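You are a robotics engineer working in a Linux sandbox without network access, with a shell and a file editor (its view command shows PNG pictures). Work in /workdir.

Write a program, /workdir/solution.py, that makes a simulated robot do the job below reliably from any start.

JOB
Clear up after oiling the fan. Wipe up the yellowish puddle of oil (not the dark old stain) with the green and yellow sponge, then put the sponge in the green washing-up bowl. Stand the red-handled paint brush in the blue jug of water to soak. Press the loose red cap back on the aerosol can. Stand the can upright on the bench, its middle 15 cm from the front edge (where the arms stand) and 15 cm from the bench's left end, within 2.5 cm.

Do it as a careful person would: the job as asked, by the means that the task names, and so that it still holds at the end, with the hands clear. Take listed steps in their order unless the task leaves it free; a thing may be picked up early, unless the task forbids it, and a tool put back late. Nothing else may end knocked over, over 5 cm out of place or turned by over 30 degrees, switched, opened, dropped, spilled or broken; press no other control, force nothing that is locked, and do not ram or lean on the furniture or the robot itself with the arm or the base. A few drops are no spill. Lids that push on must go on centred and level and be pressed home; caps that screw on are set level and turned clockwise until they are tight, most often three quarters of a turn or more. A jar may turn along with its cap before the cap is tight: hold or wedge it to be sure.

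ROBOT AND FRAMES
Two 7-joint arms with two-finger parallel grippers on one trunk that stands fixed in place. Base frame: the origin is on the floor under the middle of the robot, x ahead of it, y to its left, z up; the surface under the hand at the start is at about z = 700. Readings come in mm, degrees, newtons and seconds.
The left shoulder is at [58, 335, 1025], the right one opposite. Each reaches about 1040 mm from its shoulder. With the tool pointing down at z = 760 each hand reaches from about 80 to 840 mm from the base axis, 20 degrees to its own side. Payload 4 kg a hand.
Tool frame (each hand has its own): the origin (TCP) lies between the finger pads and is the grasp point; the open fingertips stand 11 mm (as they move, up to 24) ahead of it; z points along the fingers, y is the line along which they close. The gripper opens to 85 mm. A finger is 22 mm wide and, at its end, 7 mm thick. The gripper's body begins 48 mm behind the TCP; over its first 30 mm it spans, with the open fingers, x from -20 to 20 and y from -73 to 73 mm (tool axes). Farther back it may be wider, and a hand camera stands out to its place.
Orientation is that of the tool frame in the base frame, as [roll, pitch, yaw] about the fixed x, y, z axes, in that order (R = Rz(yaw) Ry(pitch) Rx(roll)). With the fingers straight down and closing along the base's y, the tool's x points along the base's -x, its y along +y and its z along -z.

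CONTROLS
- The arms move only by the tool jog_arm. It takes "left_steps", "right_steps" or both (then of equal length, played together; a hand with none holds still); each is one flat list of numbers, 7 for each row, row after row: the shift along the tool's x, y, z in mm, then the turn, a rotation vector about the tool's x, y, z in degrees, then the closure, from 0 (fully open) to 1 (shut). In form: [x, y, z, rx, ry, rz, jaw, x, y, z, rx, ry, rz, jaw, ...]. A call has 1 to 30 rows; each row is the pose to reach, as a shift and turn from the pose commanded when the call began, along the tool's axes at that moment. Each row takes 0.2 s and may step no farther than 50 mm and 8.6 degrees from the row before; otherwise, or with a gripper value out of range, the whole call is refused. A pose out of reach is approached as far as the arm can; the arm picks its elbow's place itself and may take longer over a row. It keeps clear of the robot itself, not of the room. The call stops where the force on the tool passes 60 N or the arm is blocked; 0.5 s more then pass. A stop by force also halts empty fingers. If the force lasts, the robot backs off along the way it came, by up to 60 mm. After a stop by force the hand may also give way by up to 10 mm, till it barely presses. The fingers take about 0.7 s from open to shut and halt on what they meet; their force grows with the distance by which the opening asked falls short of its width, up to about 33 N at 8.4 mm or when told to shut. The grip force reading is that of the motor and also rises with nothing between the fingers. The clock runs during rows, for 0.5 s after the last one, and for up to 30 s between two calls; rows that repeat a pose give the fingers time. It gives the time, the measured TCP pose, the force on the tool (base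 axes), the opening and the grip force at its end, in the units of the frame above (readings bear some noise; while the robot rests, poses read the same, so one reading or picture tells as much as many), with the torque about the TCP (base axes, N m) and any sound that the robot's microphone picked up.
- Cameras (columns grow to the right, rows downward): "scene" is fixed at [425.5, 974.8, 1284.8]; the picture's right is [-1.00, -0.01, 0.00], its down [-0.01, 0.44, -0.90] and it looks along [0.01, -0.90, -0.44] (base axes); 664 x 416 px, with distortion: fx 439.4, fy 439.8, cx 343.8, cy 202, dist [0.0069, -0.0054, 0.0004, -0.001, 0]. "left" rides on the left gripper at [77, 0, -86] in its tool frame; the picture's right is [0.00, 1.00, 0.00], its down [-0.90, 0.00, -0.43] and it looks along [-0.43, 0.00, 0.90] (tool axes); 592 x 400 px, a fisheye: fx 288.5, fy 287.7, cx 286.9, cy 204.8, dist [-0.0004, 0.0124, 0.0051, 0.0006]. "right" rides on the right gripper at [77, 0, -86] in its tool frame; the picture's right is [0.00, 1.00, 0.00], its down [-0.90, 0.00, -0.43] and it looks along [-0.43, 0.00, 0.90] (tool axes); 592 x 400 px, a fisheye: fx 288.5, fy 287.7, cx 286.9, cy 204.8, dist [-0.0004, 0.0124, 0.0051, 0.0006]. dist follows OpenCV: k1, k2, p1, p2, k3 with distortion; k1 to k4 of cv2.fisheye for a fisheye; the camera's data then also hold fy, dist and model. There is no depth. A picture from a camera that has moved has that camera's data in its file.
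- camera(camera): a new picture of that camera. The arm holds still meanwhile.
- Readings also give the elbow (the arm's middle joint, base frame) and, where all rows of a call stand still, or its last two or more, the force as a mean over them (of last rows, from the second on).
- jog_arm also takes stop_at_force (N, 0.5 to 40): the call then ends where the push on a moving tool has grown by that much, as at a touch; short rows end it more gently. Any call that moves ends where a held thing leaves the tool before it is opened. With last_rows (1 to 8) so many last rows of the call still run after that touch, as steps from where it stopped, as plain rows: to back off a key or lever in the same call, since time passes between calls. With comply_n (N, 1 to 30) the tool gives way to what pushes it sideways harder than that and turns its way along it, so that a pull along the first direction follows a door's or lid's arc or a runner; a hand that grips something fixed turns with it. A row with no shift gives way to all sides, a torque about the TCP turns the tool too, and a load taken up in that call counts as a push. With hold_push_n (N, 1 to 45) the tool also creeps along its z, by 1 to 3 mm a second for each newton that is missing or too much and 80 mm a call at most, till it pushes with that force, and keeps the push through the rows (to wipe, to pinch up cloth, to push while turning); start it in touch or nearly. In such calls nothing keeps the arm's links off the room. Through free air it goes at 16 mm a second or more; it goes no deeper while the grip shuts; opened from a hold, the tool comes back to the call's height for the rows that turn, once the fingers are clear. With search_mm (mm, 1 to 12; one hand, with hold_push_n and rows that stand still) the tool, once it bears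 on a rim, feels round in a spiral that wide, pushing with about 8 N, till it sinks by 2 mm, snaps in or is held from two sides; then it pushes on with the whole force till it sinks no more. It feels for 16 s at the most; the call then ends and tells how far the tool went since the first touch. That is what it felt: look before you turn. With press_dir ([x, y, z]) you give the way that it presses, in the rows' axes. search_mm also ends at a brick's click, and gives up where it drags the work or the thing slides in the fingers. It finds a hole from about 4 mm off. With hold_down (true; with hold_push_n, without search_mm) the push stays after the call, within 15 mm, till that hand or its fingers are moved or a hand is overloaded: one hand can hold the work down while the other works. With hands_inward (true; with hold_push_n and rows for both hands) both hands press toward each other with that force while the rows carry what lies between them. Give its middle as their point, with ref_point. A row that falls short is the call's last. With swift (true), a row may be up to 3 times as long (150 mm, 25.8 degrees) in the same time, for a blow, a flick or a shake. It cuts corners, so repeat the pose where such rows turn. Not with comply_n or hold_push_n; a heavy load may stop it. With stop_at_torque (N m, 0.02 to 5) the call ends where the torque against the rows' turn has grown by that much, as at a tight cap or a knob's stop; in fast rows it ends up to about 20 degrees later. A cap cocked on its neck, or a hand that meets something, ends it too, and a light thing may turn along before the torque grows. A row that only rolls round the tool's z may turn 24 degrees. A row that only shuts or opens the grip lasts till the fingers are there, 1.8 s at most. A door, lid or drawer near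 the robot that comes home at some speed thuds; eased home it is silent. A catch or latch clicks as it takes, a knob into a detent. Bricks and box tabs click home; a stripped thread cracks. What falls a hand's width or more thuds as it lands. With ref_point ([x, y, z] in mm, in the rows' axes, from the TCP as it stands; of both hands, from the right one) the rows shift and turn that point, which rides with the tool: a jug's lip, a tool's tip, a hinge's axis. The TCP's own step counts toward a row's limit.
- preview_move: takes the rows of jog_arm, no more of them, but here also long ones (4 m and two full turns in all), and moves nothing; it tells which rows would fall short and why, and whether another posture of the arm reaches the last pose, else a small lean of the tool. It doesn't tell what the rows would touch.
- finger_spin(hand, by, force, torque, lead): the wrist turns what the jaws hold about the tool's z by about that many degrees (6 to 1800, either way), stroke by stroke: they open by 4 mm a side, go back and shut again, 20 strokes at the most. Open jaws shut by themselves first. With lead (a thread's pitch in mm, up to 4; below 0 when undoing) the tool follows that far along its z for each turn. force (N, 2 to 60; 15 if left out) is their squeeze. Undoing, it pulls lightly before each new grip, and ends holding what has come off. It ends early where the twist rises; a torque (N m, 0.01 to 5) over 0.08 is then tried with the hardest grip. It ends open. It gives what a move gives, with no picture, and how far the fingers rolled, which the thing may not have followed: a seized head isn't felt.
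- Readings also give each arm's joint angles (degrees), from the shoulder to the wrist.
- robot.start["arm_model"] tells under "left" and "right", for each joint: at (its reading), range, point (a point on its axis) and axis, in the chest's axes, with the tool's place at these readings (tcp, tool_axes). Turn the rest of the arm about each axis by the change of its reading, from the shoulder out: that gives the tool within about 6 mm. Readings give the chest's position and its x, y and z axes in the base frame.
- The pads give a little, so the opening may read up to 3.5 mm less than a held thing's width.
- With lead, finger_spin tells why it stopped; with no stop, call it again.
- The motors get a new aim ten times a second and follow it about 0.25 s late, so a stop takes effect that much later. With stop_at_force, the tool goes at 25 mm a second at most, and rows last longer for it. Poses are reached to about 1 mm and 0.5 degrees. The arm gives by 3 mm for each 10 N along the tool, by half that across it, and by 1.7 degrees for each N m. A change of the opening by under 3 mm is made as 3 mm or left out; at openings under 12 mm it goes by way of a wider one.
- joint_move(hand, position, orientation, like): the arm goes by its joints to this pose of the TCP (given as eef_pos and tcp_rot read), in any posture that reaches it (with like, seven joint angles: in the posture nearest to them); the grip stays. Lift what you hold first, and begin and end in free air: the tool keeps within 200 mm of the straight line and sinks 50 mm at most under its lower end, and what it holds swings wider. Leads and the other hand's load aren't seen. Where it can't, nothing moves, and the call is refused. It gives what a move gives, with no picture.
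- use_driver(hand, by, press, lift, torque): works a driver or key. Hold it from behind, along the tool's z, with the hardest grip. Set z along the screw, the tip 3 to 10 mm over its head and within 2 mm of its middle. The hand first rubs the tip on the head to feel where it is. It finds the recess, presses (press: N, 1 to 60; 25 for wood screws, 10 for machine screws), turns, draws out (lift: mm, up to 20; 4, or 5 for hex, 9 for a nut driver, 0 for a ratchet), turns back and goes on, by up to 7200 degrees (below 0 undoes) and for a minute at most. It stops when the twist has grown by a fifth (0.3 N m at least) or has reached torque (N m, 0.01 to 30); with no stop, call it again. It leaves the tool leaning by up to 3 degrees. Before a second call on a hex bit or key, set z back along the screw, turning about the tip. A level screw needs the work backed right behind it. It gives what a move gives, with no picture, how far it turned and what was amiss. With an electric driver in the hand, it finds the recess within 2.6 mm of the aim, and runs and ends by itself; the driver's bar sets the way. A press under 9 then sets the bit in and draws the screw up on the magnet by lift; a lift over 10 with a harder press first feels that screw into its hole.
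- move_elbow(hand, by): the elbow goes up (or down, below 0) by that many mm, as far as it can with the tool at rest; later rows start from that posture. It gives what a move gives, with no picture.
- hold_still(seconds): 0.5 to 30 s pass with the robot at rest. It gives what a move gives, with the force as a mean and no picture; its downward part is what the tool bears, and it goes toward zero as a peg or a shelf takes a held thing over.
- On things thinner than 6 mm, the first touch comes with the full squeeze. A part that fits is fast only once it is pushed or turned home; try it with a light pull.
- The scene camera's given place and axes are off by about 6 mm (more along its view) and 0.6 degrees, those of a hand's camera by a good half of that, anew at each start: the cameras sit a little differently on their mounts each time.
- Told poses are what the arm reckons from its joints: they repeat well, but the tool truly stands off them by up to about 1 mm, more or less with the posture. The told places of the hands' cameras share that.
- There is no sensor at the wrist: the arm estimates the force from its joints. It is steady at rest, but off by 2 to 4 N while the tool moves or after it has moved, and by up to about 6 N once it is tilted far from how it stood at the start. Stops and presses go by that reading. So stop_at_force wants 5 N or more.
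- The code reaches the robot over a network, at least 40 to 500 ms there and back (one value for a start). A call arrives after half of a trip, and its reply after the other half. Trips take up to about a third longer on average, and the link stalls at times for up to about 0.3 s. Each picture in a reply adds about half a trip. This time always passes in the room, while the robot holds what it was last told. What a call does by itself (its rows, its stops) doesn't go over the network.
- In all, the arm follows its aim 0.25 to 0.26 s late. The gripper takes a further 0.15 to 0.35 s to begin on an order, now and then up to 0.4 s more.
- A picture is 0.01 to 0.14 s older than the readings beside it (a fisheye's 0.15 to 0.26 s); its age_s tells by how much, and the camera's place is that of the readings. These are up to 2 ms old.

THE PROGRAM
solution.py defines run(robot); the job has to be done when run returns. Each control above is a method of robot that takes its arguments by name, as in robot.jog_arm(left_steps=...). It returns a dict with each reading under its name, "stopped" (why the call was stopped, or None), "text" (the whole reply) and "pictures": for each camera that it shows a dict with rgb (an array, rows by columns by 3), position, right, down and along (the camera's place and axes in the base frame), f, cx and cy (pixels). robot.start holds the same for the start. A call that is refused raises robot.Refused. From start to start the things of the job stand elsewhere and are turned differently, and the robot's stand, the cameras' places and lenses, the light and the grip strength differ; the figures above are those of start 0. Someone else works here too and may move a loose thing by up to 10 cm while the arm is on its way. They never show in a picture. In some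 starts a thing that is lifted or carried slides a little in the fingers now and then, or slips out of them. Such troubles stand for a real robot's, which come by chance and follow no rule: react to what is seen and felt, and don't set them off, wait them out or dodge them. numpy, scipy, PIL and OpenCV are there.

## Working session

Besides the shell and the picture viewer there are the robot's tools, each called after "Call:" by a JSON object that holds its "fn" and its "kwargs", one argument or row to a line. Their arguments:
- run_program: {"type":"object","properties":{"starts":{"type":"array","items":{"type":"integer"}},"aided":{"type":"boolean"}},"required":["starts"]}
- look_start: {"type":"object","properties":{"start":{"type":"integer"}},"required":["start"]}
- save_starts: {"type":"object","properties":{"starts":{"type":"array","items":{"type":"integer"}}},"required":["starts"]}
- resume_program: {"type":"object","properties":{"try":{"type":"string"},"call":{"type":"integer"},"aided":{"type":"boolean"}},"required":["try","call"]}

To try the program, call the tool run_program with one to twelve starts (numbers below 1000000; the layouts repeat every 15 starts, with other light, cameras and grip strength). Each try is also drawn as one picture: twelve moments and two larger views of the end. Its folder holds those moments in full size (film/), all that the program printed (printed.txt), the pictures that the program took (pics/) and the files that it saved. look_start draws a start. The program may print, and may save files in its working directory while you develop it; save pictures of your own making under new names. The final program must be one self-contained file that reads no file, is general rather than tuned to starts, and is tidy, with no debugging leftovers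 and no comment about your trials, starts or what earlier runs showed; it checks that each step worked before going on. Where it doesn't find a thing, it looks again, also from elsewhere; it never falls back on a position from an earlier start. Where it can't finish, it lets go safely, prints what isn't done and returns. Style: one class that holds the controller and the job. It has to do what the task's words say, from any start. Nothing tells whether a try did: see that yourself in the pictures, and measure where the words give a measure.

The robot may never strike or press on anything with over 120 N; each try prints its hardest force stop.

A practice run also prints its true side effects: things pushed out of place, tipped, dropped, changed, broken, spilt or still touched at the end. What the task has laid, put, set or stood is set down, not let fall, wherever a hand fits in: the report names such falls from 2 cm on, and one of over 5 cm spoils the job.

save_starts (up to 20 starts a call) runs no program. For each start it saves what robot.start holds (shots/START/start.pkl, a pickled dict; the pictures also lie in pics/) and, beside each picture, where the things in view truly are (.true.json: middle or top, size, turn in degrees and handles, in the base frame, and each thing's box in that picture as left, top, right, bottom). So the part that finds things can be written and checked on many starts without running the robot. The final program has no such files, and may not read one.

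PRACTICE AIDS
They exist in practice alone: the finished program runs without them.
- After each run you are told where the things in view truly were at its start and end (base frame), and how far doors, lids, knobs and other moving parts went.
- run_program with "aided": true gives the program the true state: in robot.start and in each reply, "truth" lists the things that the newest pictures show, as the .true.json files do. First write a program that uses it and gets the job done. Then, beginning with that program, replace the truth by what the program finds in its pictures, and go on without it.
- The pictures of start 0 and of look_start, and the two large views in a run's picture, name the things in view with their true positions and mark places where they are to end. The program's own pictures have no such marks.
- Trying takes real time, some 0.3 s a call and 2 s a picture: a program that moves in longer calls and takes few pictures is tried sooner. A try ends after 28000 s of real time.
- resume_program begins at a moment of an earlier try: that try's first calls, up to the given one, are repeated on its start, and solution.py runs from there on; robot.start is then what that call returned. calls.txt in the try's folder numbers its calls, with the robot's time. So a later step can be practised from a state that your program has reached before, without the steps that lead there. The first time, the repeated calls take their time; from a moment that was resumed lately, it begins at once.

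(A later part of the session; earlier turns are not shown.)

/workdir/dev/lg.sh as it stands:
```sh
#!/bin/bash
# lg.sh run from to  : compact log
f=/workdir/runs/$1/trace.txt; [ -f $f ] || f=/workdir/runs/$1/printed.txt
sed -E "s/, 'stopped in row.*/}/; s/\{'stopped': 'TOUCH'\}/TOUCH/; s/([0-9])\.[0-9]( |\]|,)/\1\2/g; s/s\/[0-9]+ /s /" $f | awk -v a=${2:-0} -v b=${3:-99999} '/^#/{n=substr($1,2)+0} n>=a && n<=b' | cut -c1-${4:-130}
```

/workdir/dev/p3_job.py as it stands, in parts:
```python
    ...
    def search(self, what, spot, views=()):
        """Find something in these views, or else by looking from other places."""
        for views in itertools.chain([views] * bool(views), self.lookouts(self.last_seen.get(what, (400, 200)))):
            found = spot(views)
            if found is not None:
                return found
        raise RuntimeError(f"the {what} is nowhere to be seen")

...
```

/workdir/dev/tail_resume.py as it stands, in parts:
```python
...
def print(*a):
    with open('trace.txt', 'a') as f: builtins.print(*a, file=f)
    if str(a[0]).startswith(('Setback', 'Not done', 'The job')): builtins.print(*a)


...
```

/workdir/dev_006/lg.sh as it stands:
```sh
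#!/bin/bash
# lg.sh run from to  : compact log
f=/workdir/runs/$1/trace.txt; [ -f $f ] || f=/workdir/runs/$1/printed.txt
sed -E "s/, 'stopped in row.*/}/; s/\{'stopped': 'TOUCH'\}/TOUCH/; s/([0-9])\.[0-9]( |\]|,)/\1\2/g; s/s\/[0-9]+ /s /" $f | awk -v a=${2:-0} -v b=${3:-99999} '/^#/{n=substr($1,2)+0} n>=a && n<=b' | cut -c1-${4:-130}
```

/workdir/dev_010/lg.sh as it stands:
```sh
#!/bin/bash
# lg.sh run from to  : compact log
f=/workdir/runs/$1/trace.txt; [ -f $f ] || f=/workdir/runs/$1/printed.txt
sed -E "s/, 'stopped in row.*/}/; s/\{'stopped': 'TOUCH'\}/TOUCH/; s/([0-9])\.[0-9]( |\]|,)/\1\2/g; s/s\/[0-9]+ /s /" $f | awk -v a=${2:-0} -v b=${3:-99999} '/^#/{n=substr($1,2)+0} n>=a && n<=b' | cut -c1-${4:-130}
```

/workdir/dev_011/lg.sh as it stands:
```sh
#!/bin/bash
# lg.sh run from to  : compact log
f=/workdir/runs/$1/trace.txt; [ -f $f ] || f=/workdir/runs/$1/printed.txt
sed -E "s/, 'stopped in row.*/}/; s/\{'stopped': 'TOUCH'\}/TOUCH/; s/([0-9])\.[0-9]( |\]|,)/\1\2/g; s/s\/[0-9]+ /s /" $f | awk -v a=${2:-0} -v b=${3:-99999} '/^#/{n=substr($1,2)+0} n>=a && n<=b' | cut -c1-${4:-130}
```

Call:
{"fn": "run_program", "kwargs": {
  "starts": [88,89,90,91,92,93,94,95,96,97,98,99]
}}

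```text
start 88: the program ran to its end; ended at 396 s after 230 calls; force stops 0; side effects: none; picture: runs/013_start88/film.png
truly, at the start (base frame, mm): sponge middle [757.0, -160.0, 716.0]; washing up bowl middle [684.0, 212.0, 775.0], turned -174.0 degrees; paint brush middle [598.0, -241.0, 708.0], turned 88.0 degrees; measuring jug middle [285.0, -474.0, 772.0], turned 79.0 degrees; penetrating oil can middle [351.0, -169.0, 781.0], turned -171.0 degrees; clear left end of the bench top [475.0, 80.0, 700.0], turned -90.0 degrees; fourth rim clip of the small front guard middle [697.0, -473.0, 779.0], turned to 70.0 degrees (shut 0.0, open 70.0); lid middle [540.0, -70.0, 723.0], turned -90.0 degrees
truly, at the end (base frame, mm): sponge middle [684.0, 183.0, 720.0]; washing up bowl middle [684.0, 212.0, 775.0], turned -174.0 degrees; paint brush middle [277.0, -513.0, 802.0], turned 84.0 degrees; measuring jug middle [285.0, -474.0, 772.0], turned 79.0 degrees; penetrating oil can middle [371.0, 195.0, 781.0], turned -173.0 degrees; clear left end of the bench top [475.0, 80.0, 700.0], turned -90.0 degrees; fourth rim clip of the small front guard middle [697.0, -473.0, 779.0], turned to 70.0 degrees (shut 0.0, open 70.0); lid middle [371.0, 195.0, 853.0], turned 19.0 degrees; fifth rim clip of the small front guard middle [705.0, -704.0, 779.0], turned to 70.0 degrees (shut 0.0, open 70.0); black sling bag middle [581.0, -746.0, 722.0]
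truly, parts that move: fourth rim clip of the small front guard turns from 0 (shut) to 70 (open) degrees: 70 at the start, 70 to 70 on the way, 70 at the end; fifth rim clip of the small front guard turns from 0 (shut) to 70 (open) degrees: 70 at the start, 70 to 70 on the way, 70 at the end; third rim clip of the small front guard turns from 0 (shut) to 70 (open) degrees: 70 at the start, 70 to 70 on the way, 70 at the end
Setback: the brush slipped out of the right hand
Setback: the brush slipped out of the right hand
Setback: the cap slipped out of the right hand
The job is done.

start 89: the program ran to its end; ended at 395 s after 199 calls; force stops 0; side effects: none; picture: runs/013_start89/film.png
truly, at the start (base frame, mm): sponge middle [819.0, -134.0, 716.0]; washing up bowl middle [856.0, 208.0, 775.0], turned 171.0 degrees; paint brush middle [728.0, -228.0, 708.0], turned -13.0 degrees; measuring jug middle [426.0, -542.0, 772.0], turned -56.0 degrees; penetrating oil can middle [458.0, -91.0, 781.0], turned 49.0 degrees; clear left end of the bench top [525.0, 130.0, 700.0], turned -90.0 degrees; lid middle [590.0, -20.0, 723.0], turned -90.0 degrees
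truly, at the end (base frame, mm): sponge middle [824.0, 209.0, 720.0]; washing up bowl middle [856.0, 208.0, 775.0], turned 171.0 degrees; paint brush middle [413.0, -550.0, 800.0], turned 77.0 degrees; measuring jug middle [426.0, -542.0, 772.0], turned -56.0 degrees; penetrating oil can middle [423.0, 250.0, 781.0], turned 49.0 degrees; clear left end of the bench top [525.0, 130.0, 700.0], turned -90.0 degrees; lid middle [423.0, 250.0, 853.0], turned -98.0 degrees; fourth rim clip of the small front guard middle [747.0, -423.0, 779.0], turned to 70.0 degrees (shut 0.0, open 70.0); black sling bag middle [631.0, -696.0, 722.0]; fifth rim clip of the small front guard middle [755.0, -654.0, 779.0], turned to 70.0 degrees (shut 0.0, open 70.0)
truly, parts that move: fourth rim clip of the small front guard turns from 0 (shut) to 70 (open) degrees: 70 at the start, 70 to 70 on the way, 70 at the end; fifth rim clip of the small front guard turns from 0 (shut) to 70 (open) degrees: 70 at the start, 70 to 70 on the way, 70 at the end; third rim clip of the small front guard turns from 0 (shut) to 70 (open) degrees: 70 at the start, 70 to 70 on the way, 70 at the end
The job is done.

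start 90: the program ran to its end; ended at 385 s after 181 calls; force stops 0; side effects: none; picture: runs/013_start90/film.png
truly, at the start (base frame, mm): sponge middle [726.0, -188.0, 716.0]; washing up bowl middle [666.0, 276.0, 775.0], turned -5.0 degrees; paint brush middle [561.0, -172.0, 708.0], turned 76.0 degrees; measuring jug middle [313.0, -190.0, 772.0], turned 163.0 degrees; penetrating oil can middle [441.0, -35.0, 781.0], turned -79.0 degrees; clear left end of the bench top [475.0, 180.0, 700.0], turned -90.0 degrees; lid middle [540.0, 30.0, 723.0], turned -90.0 degrees
truly, at the end (base frame, mm): sponge middle [668.0, 281.0, 720.0]; washing up bowl middle [666.0, 276.0, 775.0], turned -5.0 degrees; paint brush middle [339.0, -211.0, 801.0], turned 124.0 degrees; measuring jug middle [313.0, -190.0, 772.0], turned 163.0 degrees; penetrating oil can middle [371.0, 301.0, 781.0], turned -79.0 degrees; clear left end of the bench top [475.0, 180.0, 700.0], turned -90.0 degrees; lid middle [371.0, 301.0, 853.0], turned -79.0 degrees; fifth rim clip of the small front guard middle [705.0, -604.0, 779.0], turned to 70.0 degrees (shut 0.0, open 70.0); black sling bag middle [581.0, -646.0, 722.0]; fourth rim clip of the small front guard middle [697.0, -373.0, 779.0], turned to 70.0 degrees (shut 0.0, open 70.0)
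truly, parts that move: fifth rim clip of the small front guard turns from 0 (shut) to 70 (open) degrees: 70 at the start, 70 to 70 on the way, 70 at the end; fourth rim clip of the small front guard turns from 0 (shut) to 70 (open) degrees: 70 at the start, 70 to 70 on the way, 70 at the end; third rim clip of the small front guard turns from 0 (shut) to 70 (open) degrees: 70 at the start, 70 to 70 on the way, 70 at the end
The job is done.

start 91: the program ran to its end; ended at 355 s after 189 calls; force stops 0; side effects: none; picture: runs/013_start91/film.png
truly, at the start (base frame, mm): sponge middle [747.0, -282.0, 716.0]; washing up bowl middle [871.0, 189.0, 775.0], turned 102.0 degrees; paint brush middle [648.0, -246.0, 708.0], turned -140.0 degrees; measuring jug middle [386.0, -356.0, 772.0], turned 25.0 degrees; penetrating oil can middle [489.0, -152.0, 781.0], turned 167.0 degrees; clear left end of the bench top [525.0, 80.0, 700.0], turned -90.0 degrees; lid middle [590.0, -70.0, 723.0], turned -90.0 degrees
truly, at the end (base frame, mm): sponge middle [870.0, 188.0, 720.0]; washing up bowl middle [871.0, 189.0, 775.0], turned 102.0 degrees; paint brush middle [378.0, -382.0, 802.0], turned 103.0 degrees; measuring jug middle [386.0, -356.0, 772.0], turned 25.0 degrees; penetrating oil can middle [422.0, 199.0, 781.0], turned 167.0 degrees; clear left end of the bench top [525.0, 80.0, 700.0], turned -90.0 degrees; lid middle [422.0, 199.0, 853.0], turned -88.0 degrees; fourth rim clip of the small front guard middle [747.0, -473.0, 779.0], turned to 70.0 degrees (shut 0.0, open 70.0); black sling bag middle [631.0, -746.0, 722.0]; fifth rim clip of the small front guard middle [755.0, -704.0, 779.0], turned to 70.0 degrees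 (shut 0.0, open 70.0)
truly, parts that move: fourth rim clip of the small front guard turns from 0 (shut) to 70 (open) degrees: 70 at the start, 70 to 70 on the way, 70 at the end; fifth rim clip of the small front guard turns from 0 (shut) to 70 (open) degrees: 70 at the start, 70 to 70 on the way, 70 at the end; third rim clip of the small front guard turns from 0 (shut) to 70 (open) degrees: 70 at the start, 70 to 70 on the way, 70 at the end
The job is done.

start 92: the program ran to its end; ended at 287 s after 165 calls; force stops 0; side effects: none; picture: runs/013_start92/film.png
truly, at the start (base frame, mm): sponge middle [574.0, -256.0, 716.0]; washing up bowl middle [753.0, 234.0, 775.0], turned -167.0 degrees; paint brush middle [679.0, -153.0, 708.0], turned 173.0 degrees; measuring jug middle [381.0, -378.0, 772.0], turned 161.0 degrees; penetrating oil can middle [410.0, -80.0, 781.0], turned -19.0 degrees; clear left end of the bench top [475.0, 130.0, 700.0], turned -90.0 degrees; lid middle [540.0, -20.0, 723.0], turned -90.0 degrees
truly, at the end (base frame, mm): sponge middle [747.0, 237.0, 720.0]; washing up bowl middle [753.0, 234.0, 775.0], turned -167.0 degrees; paint brush middle [399.0, -403.0, 802.0], turned 106.0 degrees; measuring jug middle [381.0, -378.0, 772.0], turned 161.0 degrees; penetrating oil can middle [372.0, 251.0, 781.0], turned -19.0 degrees; clear left end of the bench top [475.0, 130.0, 700.0], turned -90.0 degrees; lid middle [372.0, 251.0, 853.0], turned -97.0 degrees; fourth rim clip of the small front guard middle [697.0, -423.0, 779.0], turned to 70.0 degrees (shut 0.0, open 70.0); fifth rim clip of the small front guard middle [705.0, -654.0, 779.0], turned to 70.0 degrees (shut 0.0, open 70.0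); black sling bag middle [581.0, -696.0, 722.0]
truly, parts that move: fourth rim clip of the small front guard turns from 0 (shut) to 70 (open) degrees: 70 at the start, 70 to 70 on the way, 70 at the end; fifth rim clip of the small front guard turns from 0 (shut) to 70 (open) degrees: 70 at the start, 70 to 70 on the way, 70 at the end; third rim clip of the small front guard turns from 0 (shut) to 70 (open) degrees: 70 at the start, 70 to 70 on the way, 70 at the end
The job is done.

start 93: the program ran to its end; ended at 402 s after 238 calls; force stops 0; side effects: none; picture: runs/013_start93/film.png
truly, at the start (base frame, mm): sponge middle [859.0, -4.0, 716.0]; washing up bowl middle [778.0, 207.0, 775.0], turned 1.0 degrees; paint brush middle [691.0, -125.0, 708.0], turned 157.0 degrees; measuring jug middle [360.0, -498.0, 772.0], turned 77.0 degrees; penetrating oil can middle [430.0, -38.0, 781.0], turned -165.0 degrees; clear left end of the bench top [475.0, 180.0, 700.0], turned -90.0 degrees; lid middle [540.0, 30.0, 723.0], turned -90.0 degrees
truly, at the end (base frame, mm): sponge middle [776.0, 216.0, 720.0]; washing up bowl middle [778.0, 207.0, 775.0], turned 1.0 degrees; paint brush middle [351.0, -537.0, 802.0], turned 81.0 degrees; measuring jug middle [360.0, -498.0, 772.0], turned 77.0 degrees; penetrating oil can middle [372.0, 298.0, 781.0], turned -165.0 degrees; clear left end of the bench top [475.0, 180.0, 700.0], turned -90.0 degrees; lid middle [372.0, 298.0, 853.0], turned -98.0 degrees; fifth rim clip of the small front guard middle [705.0, -604.0, 779.0], turned to 70.0 degrees (shut 0.0, open 70.0); black sling bag middle [581.0, -646.0, 722.0]; fourth rim clip of the small front guard middle [697.0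, -373.0, 779.0], turned to 70.0 degrees (shut 0.0, open 70.0)
truly, parts that move: fifth rim clip of the small front guard turns from 0 (shut) to 70 (open) degrees: 70 at the start, 70 to 70 on the way, 70 at the end; fourth rim clip of the small front guard turns from 0 (shut) to 70 (open) degrees: 70 at the start, 70 to 70 on the way, 70 at the end; third rim clip of the small front guard turns from 0 (shut) to 70 (open) degrees: 70 at the start, 70 to 70 on the way, 70 at the end; spray bottle trigger turns from 0 (shut) to 20 (open) degrees: -0 at the start, -0 to -0 on the way, -0 at the end
Setback: the brush slipped out of the right hand
Setback: the brush slipped out of the right hand
The job is done.

start 94: the program ran to its end; ended at 293 s after 165 calls; force stops 0; side effects: none; picture: runs/013_start94/film.png
truly, at the start (base frame, mm): sponge middle [638.0, -92.0, 716.0]; washing up bowl middle [833.0, 305.0, 775.0], turned 9.0 degrees; paint brush middle [660.0, -180.0, 708.0], turned 5.0 degrees; measuring jug middle [522.0, -334.0, 772.0], turned -170.0 degrees; penetrating oil can middle [405.0, -55.0, 781.0], turned 131.0 degrees; clear left end of the bench top [525.0, 180.0, 700.0], turned -90.0 degrees; lid middle [590.0, 30.0, 723.0], turned -90.0 degrees
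truly, at the end (base frame, mm): sponge middle [828.0, 305.0, 720.0]; washing up bowl middle [833.0, 305.0, 775.0], turned 9.0 degrees; paint brush middle [545.0, -312.0, 803.0], turned -111.0 degrees; measuring jug middle [522.0, -334.0, 772.0], turned -170.0 degrees; penetrating oil can middle [423.0, 299.0, 781.0], turned 131.0 degrees; clear left end of the bench top [525.0, 180.0, 700.0], turned -90.0 degrees; lid middle [423.0, 299.0, 853.0], turned -100.0 degrees; black sling bag middle [631.0, -646.0, 722.0]; fifth rim clip of the small front guard middle [755.0, -604.0, 779.0], turned to 70.0 degrees (shut 0.0, open 70.0); fourth rim clip of the small front guard middle [747.0, -373.0, 779.0], turned to 70.0 degrees (shut 0.0, open 70.0)
truly, parts that move: fifth rim clip of the small front guard turns from 0 (shut) to 70 (open) degrees: 70 at the start, 70 to 70 on the way, 70 at the end; fourth rim clip of the small front guard turns from 0 (shut) to 70 (open) degrees: 70 at the start, 70 to 70 on the way, 70 at the end; third rim clip of the small front guard turns from 0 (shut) to 70 (open) degrees: 70 at the start, 70 to 70 on the way, 70 at the end; left leg of the lap table turns from 0 (shut) to 97 (open) degrees: -0 at the start, -0 to -0 on the way, -0 at the end; first rim clip of the small front guard turns from 0 (shut) to 70 (open) degrees: 70 at the start, 70 to 70 on the way, 70 at the end
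The job is done.

start 95: the program ran to its end; ended at 284 s after 156 calls; force stops 0; side effects: none; picture: runs/013_start95/film.png
truly, at the start (base frame, mm): sponge middle [612.0, -194.0, 716.0]; washing up bowl middle [863.0, 53.0, 775.0], turned 94.0 degrees; paint brush middle [660.0, -280.0, 708.0], turned 5.0 degrees; measuring jug middle [340.0, -377.0, 772.0], turned 105.0 degrees; penetrating oil can middle [450.0, -170.0, 781.0], turned -90.0 degrees; clear left end of the bench top [525.0, 80.0, 700.0], turned -90.0 degrees
truly, at the end (base frame, mm): sponge middle [860.0, 54.0, 720.0]; washing up bowl middle [863.0, 53.0, 775.0], turned 94.0 degrees; paint brush middle [350.0, -372.0, 800.0], turned -111.0 degrees; measuring jug middle [340.0, -377.0, 772.0], turned 105.0 degrees; penetrating oil can middle [421.0, 197.0, 781.0], turned -91.0 degrees; clear left end of the bench top [525.0, 80.0, 700.0], turned -90.0 degrees; lid middle [421.0, 197.0, 853.0], turned -86.0 degrees; fourth rim clip of the small front guard middle [747.0, -473.0, 779.0], turned to 70.0 degrees (shut 0.0, open 70.0); black sling bag middle [631.0, -746.0, 722.0]; fifth rim clip of the small front guard middle [755.0, -704.0, 779.0], turned to 70.0 degrees (shut 0.0, open 70.0)
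truly, parts that move: fourth rim clip of the small front guard turns from 0 (shut) to 70 (open) degrees: 70 at the start, 70 to 70 on the way, 70 at the end; fifth rim clip of the small front guard turns from 0 (shut) to 70 (open) degrees: 70 at the start, 70 to 70 on the way, 70 at the end; third rim clip of the small front guard turns from 0 (shut) to 70 (open) degrees: 70 at the start, 70 to 70 on the way, 70 at the end
The job is done.

start 96: the program ran to its end; ended at 336 s after 180 calls; force stops 0; side effects: none; picture: runs/013_start96/film.png
truly, at the start (base frame, mm): sponge middle [830.0, -247.0, 716.0]; washing up bowl middle [728.0, 248.0, 775.0], turned -174.0 degrees; paint brush middle [672.0, -191.0, 708.0], turned -165.0 degrees; measuring jug middle [361.0, -380.0, 772.0], turned 123.0 degrees; penetrating oil can middle [301.0, -94.0, 781.0], turned -112.0 degrees; clear left end of the bench top [475.0, 130.0, 700.0], turned -90.0 degrees; lid middle [540.0, -20.0, 723.0], turned -90.0 degrees
truly, at the end (base frame, mm): sponge middle [730.0, 247.0, 720.0]; washing up bowl middle [728.0, 248.0, 775.0], turned -174.0 degrees; paint brush middle [364.0, -412.0, 801.0], turned 72.0 degrees; measuring jug middle [361.0, -380.0, 772.0], turned 123.0 degrees; penetrating oil can middle [371.0, 252.0, 781.0], turned -112.0 degrees; clear left end of the bench top [475.0, 130.0, 700.0], turned -90.0 degrees; lid middle [371.0, 252.0, 853.0], turned -86.0 degrees; fourth rim clip of the small front guard middle [697.0, -423.0, 779.0], turned to 70.0 degrees (shut 0.0, open 70.0); fifth rim clip of the small front guard middle [705.0, -654.0, 779.0], turned to 70.0 degrees (shut 0.0, open 70.0); black sling bag middle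 [581.0, -696.0, 722.0]
truly, parts that move: fourth rim clip of the small front guard turns from 0 (shut) to 70 (open) degrees: 70 at the start, 70 to 70 on the way, 70 at the end; fifth rim clip of the small front guard turns from 0 (shut) to 70 (open) degrees: 70 at the start, 70 to 70 on the way, 70 at the end; third rim clip of the small front guard turns from 0 (shut) to 70 (open) degrees: 70 at the start, 70 to 70 on the way, 70 at the end
The job is done.

start 97: the program ran to its end; ended at 320 s after 182 calls; force stops 0; side effects: none; picture: runs/013_start97/film.png
truly, at the start (base frame, mm): sponge middle [771.0, 49.0, 716.0]; washing up bowl middle [840.0, 309.0, 775.0], turned 94.0 degrees; paint brush middle [652.0, -80.0, 708.0], turned 170.0 degrees; measuring jug middle [432.0, -217.0, 772.0], turned 106.0 degrees; penetrating oil can middle [433.0, 162.0, 781.0], turned -172.0 degrees; clear left end of the bench top [475.0, 180.0, 700.0], turned -90.0 degrees; lid middle [540.0, 30.0, 723.0], turned -90.0 degrees
truly, at the end (base frame, mm): washing up bowl middle [840.0, 309.0, 775.0], turned 94.0 degrees; paint brush middle [441.0, -211.0, 801.0], turned -110.0 degrees; measuring jug middle [432.0, -217.0, 772.0], turned 106.0 degrees; penetrating oil can middle [370.0, 303.0, 781.0], turned -172.0 degrees; clear left end of the bench top [475.0, 180.0, 700.0], turned -90.0 degrees; lid middle [370.0, 303.0, 853.0], turned -34.0 degrees; fifth rim clip of the small front guard middle [705.0, -604.0, 779.0], turned to 70.0 degrees (shut 0.0, open 70.0); black sling bag middle [581.0, -646.0, 722.0]; fourth rim clip of the small front guard middle [697.0, -373.0, 779.0], turned to 70.0 degrees (shut 0.0, open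 70.0)
truly, parts that move: fifth rim clip of the small front guard turns from 0 (shut) to 70 (open) degrees: 70 at the start, 70 to 70 on the way, 70 at the end; fourth rim clip of the small front guard turns from 0 (shut) to 70 (open) degrees: 70 at the start, 70 to 70 on the way, 70 at the end; third rim clip of the small front guard turns from 0 (shut) to 70 (open) degrees: 70 at the start, 70 to 70 on the way, 70 at the end
The job is done.

start 98: the program ran to its end; ended at 336 s after 180 calls; force stops 0; side effects: none; picture: runs/013_start98/film.png
truly, at the start (base frame, mm): sponge middle [899.0, 47.0, 716.0]; washing up bowl middle [859.0, 274.0, 775.0], turned 86.0 degrees; paint brush middle [574.0, -136.0, 708.0], turned 88.0 degrees; measuring jug middle [343.0, -323.0, 772.0], turned -110.0 degrees; penetrating oil can middle [353.0, -46.0, 781.0], turned 26.0 degrees; clear left end of the bench top [525.0, 180.0, 700.0], turned -90.0 degrees
truly, at the end (base frame, mm): washing up bowl middle [859.0, 274.0, 775.0], turned 86.0 degrees; paint brush middle [356.0, -328.0, 800.0], turned 113.0 degrees; measuring jug middle [343.0, -323.0, 772.0], turned -110.0 degrees; penetrating oil can middle [420.0, 300.0, 781.0], turned 26.0 degrees; clear left end of the bench top [525.0, 180.0, 700.0], turned -90.0 degrees; lid middle [420.0, 300.0, 853.0], turned -5.0 degrees; black sling bag middle [631.0, -646.0, 722.0]; fifth rim clip of the small front guard middle [755.0, -604.0, 779.0], turned to 70.0 degrees (shut 0.0, open 70.0); fourth rim clip of the small front guard middle [747.0, -373.0, 779.0], turned to 70.0 degrees (shut 0.0, open 70.0)
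truly, parts that move: fifth rim clip of the small front guard turns from 0 (shut) to 70 (open) degrees: 70 at the start, 70 to 70 on the way, 70 at the end; fourth rim clip of the small front guard turns from 0 (shut) to 70 (open) degrees: 70 at the start, 70 to 70 on the way, 70 at the end; third rim clip of the small front guard turns from 0 (shut) to 70 (open) degrees: 70 at the start, 70 to 70 on the way, 70 at the end; spray bottle trigger turns from 0 (shut) to 20 (open) degrees: -0 at the start, -0 to -0 on the way, -0 at the end
The job is done.

start 99: the program ran to its end; ended at 357 s after 208 calls; force stops 0; side effects: none; picture: runs/013_start99/film.png
truly, at the start (base frame, mm): sponge middle [922.0, -172.0, 716.0]; washing up bowl middle [785.0, 82.0, 775.0], turned -84.0 degrees; paint brush middle [501.0, -186.0, 708.0], turned 81.0 degrees; measuring jug middle [288.0, -357.0, 772.0], turned -88.0 degrees; penetrating oil can middle [287.0, -99.0, 781.0], turned 137.0 degrees; clear left end of the bench top [475.0, 130.0, 700.0], turned -90.0 degrees
truly, at the end (base frame, mm): sponge middle [782.0, 83.0, 720.0]; washing up bowl middle [785.0, 82.0, 775.0], turned -84.0 degrees; paint brush middle [282.0, -362.0, 801.0], turned 73.0 degrees; measuring jug middle [288.0, -357.0, 772.0], turned -88.0 degrees; penetrating oil can middle [364.0, 245.0, 781.0], turned 143.0 degrees; clear left end of the bench top [475.0, 130.0, 700.0], turned -90.0 degrees; lid middle [364.0, 245.0, 853.0], turned -85.0 degrees; fourth rim clip of the small front guard middle [697.0, -423.0, 779.0], turned to 70.0 degrees (shut 0.0, open 70.0); fifth rim clip of the small front guard middle [705.0, -654.0, 779.0], turned to 70.0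 degrees (shut 0.0, open 70.0); black sling bag middle [581.0, -696.0, 722.0]
truly, parts that move: fourth rim clip of the small front guard turns from 0 (shut) to 70 (open) degrees: 70 at the start, 70 to 70 on the way, 70 at the end; fifth rim clip of the small front guard turns from 0 (shut) to 70 (open) degrees: 70 at the start, 70 to 70 on the way, 70 at the end; third rim clip of the small front guard turns from 0 (shut) to 70 (open) degrees: 70 at the start, 70 to 70 on the way, 70 at the end; spray bottle trigger turns from 0 (shut) to 20 (open) degrees: -0 at the start, -0 to -0 on the way, -0 at the end
Setback: the brush slipped out of the right hand
The job is done.
```

```bash
cd /workdir; for r in 88 93 99; do echo == $r; grep -B4 -A1 Setback runs/013_start$r/trace.txt | sed -E "s/, 'stopped in row.*/}/; s/([0-9])\.[0-9]( |\]|,)/\1\2/g; s/s\/[0-9]+ /s /" | cut -c1-170; done; grep -c oil_left runs/013_*/trace.txt | tr '\n' ' '
```

```text
== 88
> inspect(right,jug)
#85 look right SLID [1, 0, -0][-0, -4, -0]
#88 185s r [592 -341 910 -92 0 14] F[1 1 -1] o0 g21 q[-2 38 14 80 -25 67 -68]  
#88 185s r [592 -341 910 -92 0 14] F[1 1 -1] o0 g21 q[-2 38 14 80 -25 67 -68]  
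Setback: the brush slipped out of the right hand
> withdraw()
--
#107 207s r [587 -340 727 -93 0 15] F[-0 0 0] o30 g29 q[-7 53 6 89 -29 43 -61]  
#108 209s r [587 -340 740 -93 1 14] F[1 0 -3] o30 g29 q[-6 52 6 89 -29 44 -62]  
#110 211s r [585 -362 820 -93 0 15] F[0 0 -2] o0 g22 q[-7 45 8 86 -26 55 -64]  
#110 211s r [585 -362 820 -93 0 15] F[0 0 -2] o0 g22 q[-7 45 8 86 -26 55 -64]  
Setback: the brush slipped out of the right hand
> withdraw()
--
> inspect(right,can)
#167 288s r [539 -68 939 -96 -0 0] F[0 1 -1] o61 g10 q[24 37 -7 74 4 69 -128]  
#169 291s r [444 -79 939 -93 0 -0] F[-0 0 0] o54 g0 q[26 26 -10 93 5 61 -130]  
#169 291s r [444 -79 939 -93 0 -0] F[-0 0 0] o54 g0 q[26 26 -10 93 5 61 -130]  
Setback: the cap slipped out of the right hand
> withdraw()
== 93
#111 222s r [756 -154 727 -22 14 -6] F[-0 -0 0] o30 g25 q[21 67 7 55 6 47 -45]  
#112 223s r [757 -154 741 -22 14 -5] F[-0 0 -0] o30 g26 q[21 66 6 54 6 48 -45]  
#114 226s r [738 -145 821 -22 13 -5] F[-0 -0 0] o0 g21 q[22 58 6 57 6 55 -44]  
#114 226s r [738 -145 821 -22 13 -5] F[-0 -0 0] o0 g21 q[22 58 6 57 6 55 -44]  
Setback: the brush slipped out of the right hand
> withdraw()
--
#132 244s r [751 -155 727 -22 7 -3] F[-1 0 0] o60 g0 q[18 70 5 46 1 58 -40] [10] 
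#133 246s r [751 -155 727 -22 7 -3] F[-1 0 0] o30 g25 q[18 70 5 46 1 58 -40]  
#135 249s r [750 -154 740 -23 7 -2] F[-1 0 -0] o0 g20 q[18 69 5 46 1 59 -40]  
#135 249s r [750 -154 740 -23 7 -2] F[-1 0 -0] o0 g20 q[18 69 5 46 1 59 -40]  
Setback: the brush slipped out of the right hand
> withdraw()
== 99
#108 209s r [491 -265 728 -98 2 14] F[-0 -0 0] o30 g30 q[-2 46 0 112 -38 25 -62]  
#109 210s r [491 -265 741 -98 2 14] F[-0 -1 -0] o30 g29 q[-1 44 1 112 -37 27 -63]  
#111 213s r [487 -288 820 -98 1 15] F[-0 -1 0] o0 g23 q[-1 34 7 110 -31 40 -68]  
#111 213s r [487 -288 820 -98 1 15] F[-0 -1 0] o0 g23 q[-1 34 7 110 -31 40 -68]  
Setback: the brush slipped out of the right hand
> withdraw()
runs/013_start88/trace.txt:2 runs/013_start89/trace.txt:2 runs/013_start90/trace.txt:2 runs/013_start91/trace.txt:2 runs/013_start92/trace.txt:2 runs/013_start93/trace.txt:2 runs/013_start94/trace.txt:2 runs/013_start95/trace.txt:2 runs/013_start96/trace.txt:2 runs/013_start97/trace.txt:2 runs/013_start98/trace.txt:2 runs/013_start99/trace.txt:2 
```

View /workdir/runs/013_start88/film.png

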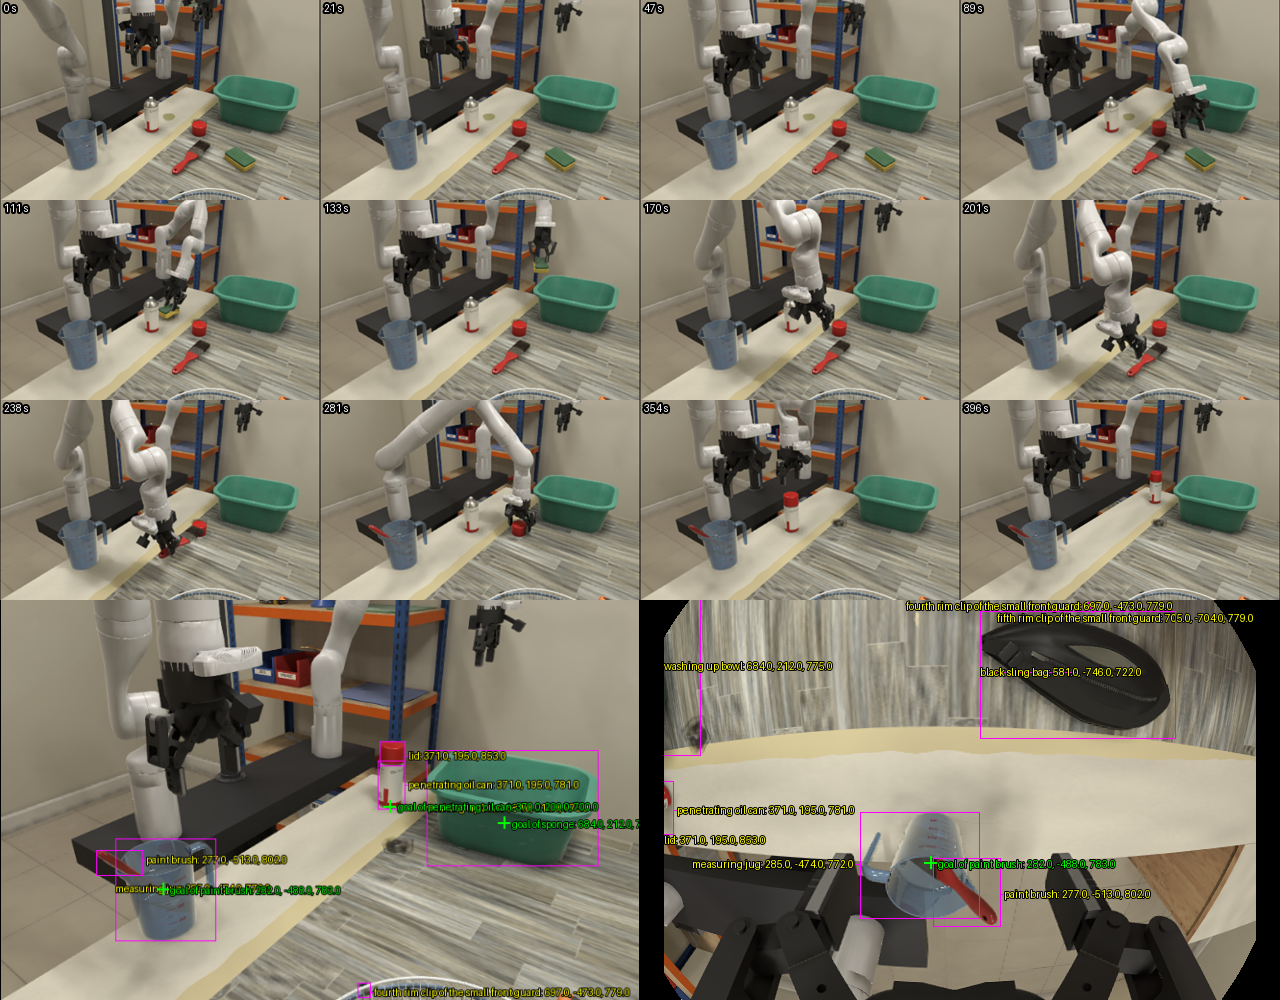

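```bash
cd /workdir; cat > dev/slips.py <<'E'
import glob,re,sys,os
for d in sorted(glob.glob('/workdir/runs/009_*')+glob.glob('/workdir/runs/01[0-9]_*')+glob.glob('/workdir/runs/02[0-9]_*')):
    if not os.path.exists(d+'/trace.txt'): continue
    L=open(d+'/trace.txt').read().split('\n'); step=''; out=[]; last=None
    for l in L:
        m=re.match(r'> pick\((\w+),([\w ]+),(\w+)\)',l)
        if m: step=m[2]; got=False; out.append('|'+step[:6].replace('capped','can')+m[3][0].lower())
        m=re.search(r' o([\d.]+) g([\d.]+)',l)
        if m and step and not got and float(m[2])>3 and float(m[1])>5: got=True; out.append(f'{float(m[2]):.0f}N')
        m=re.search(r'SLID \[(.*?)\]\[(.*?)\]',l)
        if m: out.append('s('+','.join(str(round(float(v))) for v in (m[1].split(',')[::2]+m[2].split(',')[1:2]))+')')
        if 'slipped' in l: out.append('SLIP')
        if 'left the tool' in l: out.append('LEFT')
    print(d.split('start')[1],' '.join(out))
E
python3 dev/slips.py
```

```text
46 |spongef |sponger 8N |spongef 6N s(4,0,0) |brushf 43N s(4,0,-6) |capf 10N |canf 25N
47 |spongef 6N s(4,-1,0) |brushf 44N |capf 11N |canf 26N
48 |spongef |sponger 7N s(3,4,0) |spongef 7N |brushf 22N |capf 9N s(-1,6,0) |canf 19N
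49 |spongef 7N s(5,-1,0) |brushf 44N LEFT SLIP |brushf 44N s(5,0,-6) |capf 12N |canf 25N s(2,13,0)
50 |spongef 6N |brushf 22N s(-4,0,6) |capf 8N |canf 13N
51 |spongef |sponger 8N s(3,5,0) |spongef |spongef |spongef |spongef |spongef |spongef |spongef |spongef |brushf |brushr |brushr |brushf |brushr |brushr |brushf |brushr |brushr |brushf |brushr |brushr |capf |capf |capf |capf
53 |spongef |sponger 6N |spongef 5N s(3,2,0) |brushf 29N s(4,0,-5) |capf 8N |canf 17N
54 |spongef |sponger 5N |spongef 6N |brushf 30N |capf 10N |canf 18N
55 |spongef |sponger 8N |spongef 7N s(-1,9,0) |brushf 44N s(3,0,-4) |capf 10N |canf 27N
56 |spongef |sponger 8N |spongef 6N |brushf 42N s(3,0,-3) |capf 11N |canf 26N
57 |spongef |sponger 8N |spongef 6N s(0,8,0) |brushf 28N s(3,0,-4) |capf 7N |canf 16N
59 |spongef |sponger 8N |spongef 7N s(-1,6,0) s(3,-4,0) |brushf 31N s(2,0,-4) |capf 10N |canf 18N
58 |spongef 5N s(2,10,0) |brushf 30N s(2,0,-5) |capf 9N s(-3,5,0) |canf 18N
60 |spongef |sponger 8N |spongef 7N |brushf 40N s(2,0,-4) |capf 10N |canf 23N
61 |spongef |sponger 8N |spongef 6N s(3,-2,0) |brushf 35N s(5,0,-4) |capf 10N |canf 21N
62 |spongef 6N s(3,5,0) |brushf 39N |capf |capr |capr |capf |capr |capr |capf |capr |capr |capf |capr |capr
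63 |spongef |sponger 8N s(5,5,0) |spongef 6N s(4,-1,0) |brushf 26N |capf 7N |canf 16N
64 |spongef 5N s(4,-4,0) |brushf 40N |capf 12N |canf 28N
66 |spongef |sponger 8N |spongef 6N |brushf 45N |capf 15N |canf 43N
67 |spongef |sponger 7N s(3,11,0) s(2,-7,0) |spongef 6N |brushf 21N s(1,0,4) |capf 9N s(-3,6,0) |canf 13N
68 |spongef |sponger 6N |spongef 8N |brushf 26N s(4,0,-4) SLIP |brushf 26N |capf 11N |canf 25N
69 |spongef |sponger 6N |spongef 6N s(-1,12,0) |brushf 42N s(4,0,-4) |capf 11N s(-1,8,0) |canf 26N
71 |spongef |sponger 7N |spongef 6N |brushf 24N s(3,0,-6) s(0,0,5) |capf 8N |canf 14N
74 |spongef |sponger 7N s(1,8,0) |spongef 6N |brushf 30N s(2,0,-5) SLIP |brushf 30N s(4,0,-5) |capf 10N |canf 23N
75 |spongef |sponger 8N |spongef 6N s(2,6,0) |brushf 33N |capf 10N s(0,10,0) |canf 26N
76 |spongef |sponger 8N |spongef 5N s(4,0,0) |brushf 22N |capf 8N |canf 13N
77 |spongef 6N s(4,0,0) s(-1,-7,0) |brushf 25N s(3,0,-5) |capf 10N |canf 15N
78 |spongef |sponger 8N s(3,10,0) |spongef 7N |brushf 41N |capf 14N |canf 40N
79 |spongef 6N s(3,0,0) |brushf 37N |capf 12N |canf 28N
80 |spongef 6N s(-1,8,0) |brushf 35N s(3,0,-5) |capf 9N |canf 21N
81 |spongef |sponger 8N s(3,20,0) |spongef 6N |brushf 40N |capf 13N |canf 40N
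82 |spongef |sponger 7N s(3,9,0) |spongef 6N |brushf 44N |capf 11N |canf 31N
83 |spongef |sponger 5N s(-1,7,0) |spongef 6N |brushf 27N s(3,0,-2) s(-3,0,10) |capf 9N SLIP |capf |capr |capr |capf |capr |capr 9N |capf 8N |capf 8N s(-2,-11,0)
84 |spongef |sponger 4N |spongef 6N s(0,8,0) |brushf 36N s(4,0,-4) |capf 13N |canf 21N
85 |spongef |sponger 8N |spongef 5N s(3,0,0) |brushf 23N s(4,0,-3) |capf 7N |canf 11N
87 |spongef |sponger 8N |spongef 6N |brushf 25N s(3,0,-5) |capf 8N |canf 17N
83 |upturnf 9N |lying f 8N s(-3,2,0) |capf 10N |canf 21N
88 |spongef 5N s(5,1,0) |brushf 30N s(2,0,-4) SLIP |brushf 30N SLIP |brushf 29N s(1,0,-4) s(-3,0,10) |capf 11N SLIP |capf 12N |canf 29N s(6,15,0)
89 |spongef |sponger 8N s(2,13,0) |spongef 6N s(3,0,0) |brushf 44N |capf 11N |canf 26N
90 |spongef |sponger 8N |spongef 6N s(0,6,0) |brushf 43N s(3,0,-5) |capf 11N |canf 25N
91 |spongef |sponger 8N |spongef 5N |brushf 21N |capf 6N |canf 12N
92 |spongef 6N s(4,0,0) |brushf 34N |capf 11N |canf 33N
93 |spongef |sponger 8N s(3,10,0) |spongef 6N s(0,7,0) |brushf 25N SLIP |brushf 26N SLIP |brushf 26N s(4,0,-4) |capf 10N |canf 25N
94 |spongef 5N s(4,0,0) |brushf 28N s(4,0,-3) |capf 11N |canf 22N
95 |spongef 6N |brushf 25N s(1,0,-4) |capf 9N |canf 14N
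96 |spongef |sponger 7N s(6,3,0) |spongef 6N |brushf 43N |capf 15N |canf 42N
97 |spongef |sponger 7N s(1,8,0) |spongef 7N |brushf 45N |capf 16N |canf 43N
98 |spongef |sponger 6N |spongef 6N |brushf 31N s(4,0,-4) |capf 13N |canf 30N
99 |spongef |sponger 5N |spongef 6N |brushf 30N SLIP |brushf 29N s(4,0,-4) |capf 9N |canf 17N s(7,13,0)
```

```bash
cd /workdir; for r in 88 99; do echo == $r; dev/lg.sh 013_start$r 0 999 130 | sed -n '/> stand_can/,$p' | grep -v "relocate" | cut -c1-110 | tail -22; done; dev/lg.sh 013_start88 169 185 130
```

```text
== 88
#211 357s l [348 -169 909 0 -0 -0] F[0 -0 0] o84 g0 q[53 44 -14 69 10 69 -67]  
#212 360s l [349 -169 856 0 -0 -0] F[0 -1 0] o84 g0 q[52 47 -14 73 12 62 -68] [10] 
#213 362s l [348 -169 857 0 0 0] F[1 -1 0] o66 g29 q[52 47 -14 73 12 62 -68]  
#214 364s l [348 -169 870 0 0 0] F[1 -1 -5] o66 g29 q[53 46 -14 72 12 64 -68]  
  = pick(left,capped can,FINE) True q0.85
#216 368s l [359 14 872 -0 0 -0] F[2 -4 3] o67 g26 q[35 30 -15 104 10 48 -56]  
#217 373s l [370 198 872 -0 0 -0] F[2 -3 7] o67 g26 q[10 20 -17 121 9 40 -32]  
#218 look left SLID [6, -0, 14][-0, 0, 0]
#220 375s l [363 202 879 -0 -0 0] F[2 -0 -5] o66 g24 q[10 18 -17 121 9 42 -32]  
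#221 look left 
#222 377s l [364 200 871 0 0 0] F[3 -0 -4] o66 g29 q[10 19 -16 122 9 40 -33] [7] TOUCH
#223 379s l [363 200 871 0 0 0] F[3 -0 -1] o85 g0 q[10 19 -16 122 9 39 -33]  
#224 381s l [363 200 937 0 0 0] F[2 -1 -3] o85 g0 q[8 12 -18 116 5 52 -29]  
> inspect(left,capped can)
#226 386s l [371 123 940 90 -0 -0] F[3 -0 -2] o85 g0 q[31 16 -3 109 1 55 -124]  
#227 look left 
  = inspect(left,capped can) (372,192,700 0d) q0.91
  = stand_can() None q0.91
> swing(left,[480, 520, 1060, 0, 0, 0])
#229 388s l [371 123 1060 90 -0 -0] F[1 -0 -3] o85 g0 q[31 9 -3 94 0 77 -124]  
  = swing(left,[480, 520, 1060, 0, 0, 0]) True 
The job is done.
== 99
#189 321s l [287 -100 908 -0 0 0] F[0 1 1] o84 g0 q[50 33 -19 90 12 60 -72]  
#190 324s l [288 -101 856 0 -0 0] F[-0 -0 0] o84 g0 q[51 37 -18 93 14 52 -74] [10] 
#191 326s l [287 -101 857 0 -0 -0] F[-0 0 -0] o65 g17 q[50 37 -19 93 14 52 -74]  
#192 327s l [288 -101 870 0 0 0] F[-0 0 -4] o65 g17 q[50 36 -19 92 14 54 -74]  
  = pick(left,capped can,FINE) True q0.96
#194 331s l [328 73 872 -0 -0 -0] F[-1 -3 4] o67 g27 q[28 24 -20 115 11 42 -54]  
#195 335s l [366 250 871 0 -0 -0] F[-2 -3 5] o67 g28 q[-1 18 -19 124 9 39 -24]  
#196 look left SLID [7, 0, 12][0, -0, 0]
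#198 337s l [361 250 878 0 -0 0] F[-1 1 -4] o65 g17 q[-1 17 -19 124 9 41 -25]  
#199 look left 
#200 339s l [361 249 872 0 -0 -0] F[-0 0 -4] o65 g17 q[-1 18 -19 125 9 39 -24] [7] TOUCH
#201 341s l [361 249 872 0 -0 -0] F[-0 0 -1] o85 g0 q[-1 18 -19 125 9 39 -24]  
#202 342s l [361 250 938 0 -0 -0] F[0 -0 -0] o85 g0 q[-3 10 -20 118 4 53 -20]  
> inspect(left,capped can)
#204 349s l [435 288 940 -150 0 -0] F[-0 0 1] o85 g0 q[-30 24 -48 107 21 58 123]  
#205 look left 
  = inspect(left,capped can) (363,247,700 0d) q0.94
  = stand_can() None q0.94
> swing(left,[480, 520, 1060, 0, 0, 0])
#207 351s l [434 288 1061 -150 0 -0] F[-0 1 -0] o85 g0 q[-34 16 -52 92 13 78 131]  
  = swing(left,[480, 520, 1060, 0, 0, 0]) True 
The job is done.
#169 291s r [444 -79 939 -93 0 -0] F[-0 0 0] o54 g0 q[26 26 -10 93 5 61 -130]  
#169 291s r [444 -79 939 -93 0 -0] F[-0 0 0] o54 g0 q[26 26 -10 93 5 61 -130]  
Setback: the cap slipped out of the right hand
> withdraw()
#170 293s r [444 -79 939 -93 0 -0] F[-0 0 0] o84 g0 q[26 26 -10 93 5 61 -130]  
#172 295s r [444 -79 950 -93 0 0] F[0 1 -2] o84 g0 q[26 26 -10 92 5 62 -130]  
> cap_can()
> place_cap(right)
> right_cap(right)
#173 look right 
#175 298s r [565 50 977 -59 7 -13] F[-1 -0 -0] o84 g0 q[41 53 -9 38 21 94 -106]  
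#176 look right 
#177 look right 
#179 304s r [516 -361 993 29 0 0] F[0 2 -0] o84 g0 q[-28 27 -36 87 16 71 19]  
#180 look right 
  = spot(cap,[v176,v180]) (502,-154,700 6d) q0.93
  = spot(lying cap,[v176,v180]) (506,-155,700 -3d) q0.87
  = spot_cap([v176,v180]) [cap,(502,-154,700 6d)] q[[2021.95,1784.47],[0.93,1.04]]
  = right_cap(right) None q[[2021.95,1784.47],[0.93,1.04]]
> pick(right,cap,FINE)
#182 308s r [501 -153 908 36 -0 -0] F[0 -0 -0] o84 g0 q[0 35 -35 92 22 61 -5]  
#183 look right 
#184 310s r [501 -154 817 35 -0 -0] F[1 1 -0] o84 g0 q[2 43 -31 98 28 48 -10]  
#185 look right 
  = relocate(cap,v185) (503,-154,700 6d) q0.91
```

```bash
cd /workdir; grep -B1 "= refresh" runs/009_*/trace.txt runs/01[013]_*/trace.txt | grep -v "^--" | sed 's/runs\///; s/\/trace.txt//' | cut -c1-110 | grep -v "= refresh" | head -40; echo; grep -l drag_nearer runs/009_*/trace.txt runs/01[013]_*/trace.txt | tr '\n' ' '; grep -h "Setback" runs/009_*/trace.txt runs/01[013]_*/trace.txt | sort | uniq -c
```

```text
009_start47-  = relocate(brush,v86) (736,-95,700 171d) q0.87
009_start48-  = relocate(can,v97) (524,-48,700 0d) q0.37
009_start48-  = relocate(can,v136) (420,-38,700 0d) q0.34
010_start62-  = relocate(can,v44) (488,-28,700 0d) q0.37
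010_start64-  = relocate(cap,v60) (557,-3,700 16d) q0.48
010_start64-  = relocate(cap,v81) (589,32,700 16d) q0.97
010_start71-  = relocate(brush,v108) (734,-143,700 -0d) q0.78
011_start75-  = relocate(brush,v116) (540,-214,700 70d) q0.84
011_start81-  = relocate(sponge,v57) (366,126,700 -89d) q0.99
011_start81-  = relocate(brush,v120) (635,-127,700 -165d) q0.74

      8 Setback: the brush slipped out of the right hand
     12 Setback: the can can't be carried by its cap
      2 Setback: the cap doesn't find its seat
      5 Setback: the cap is out of reach
      1 Setback: the cap slipped out of the left hand
      1 Setback: the cap slipped out of the right hand
     59 Setback: the right hand fell short of its aim
```

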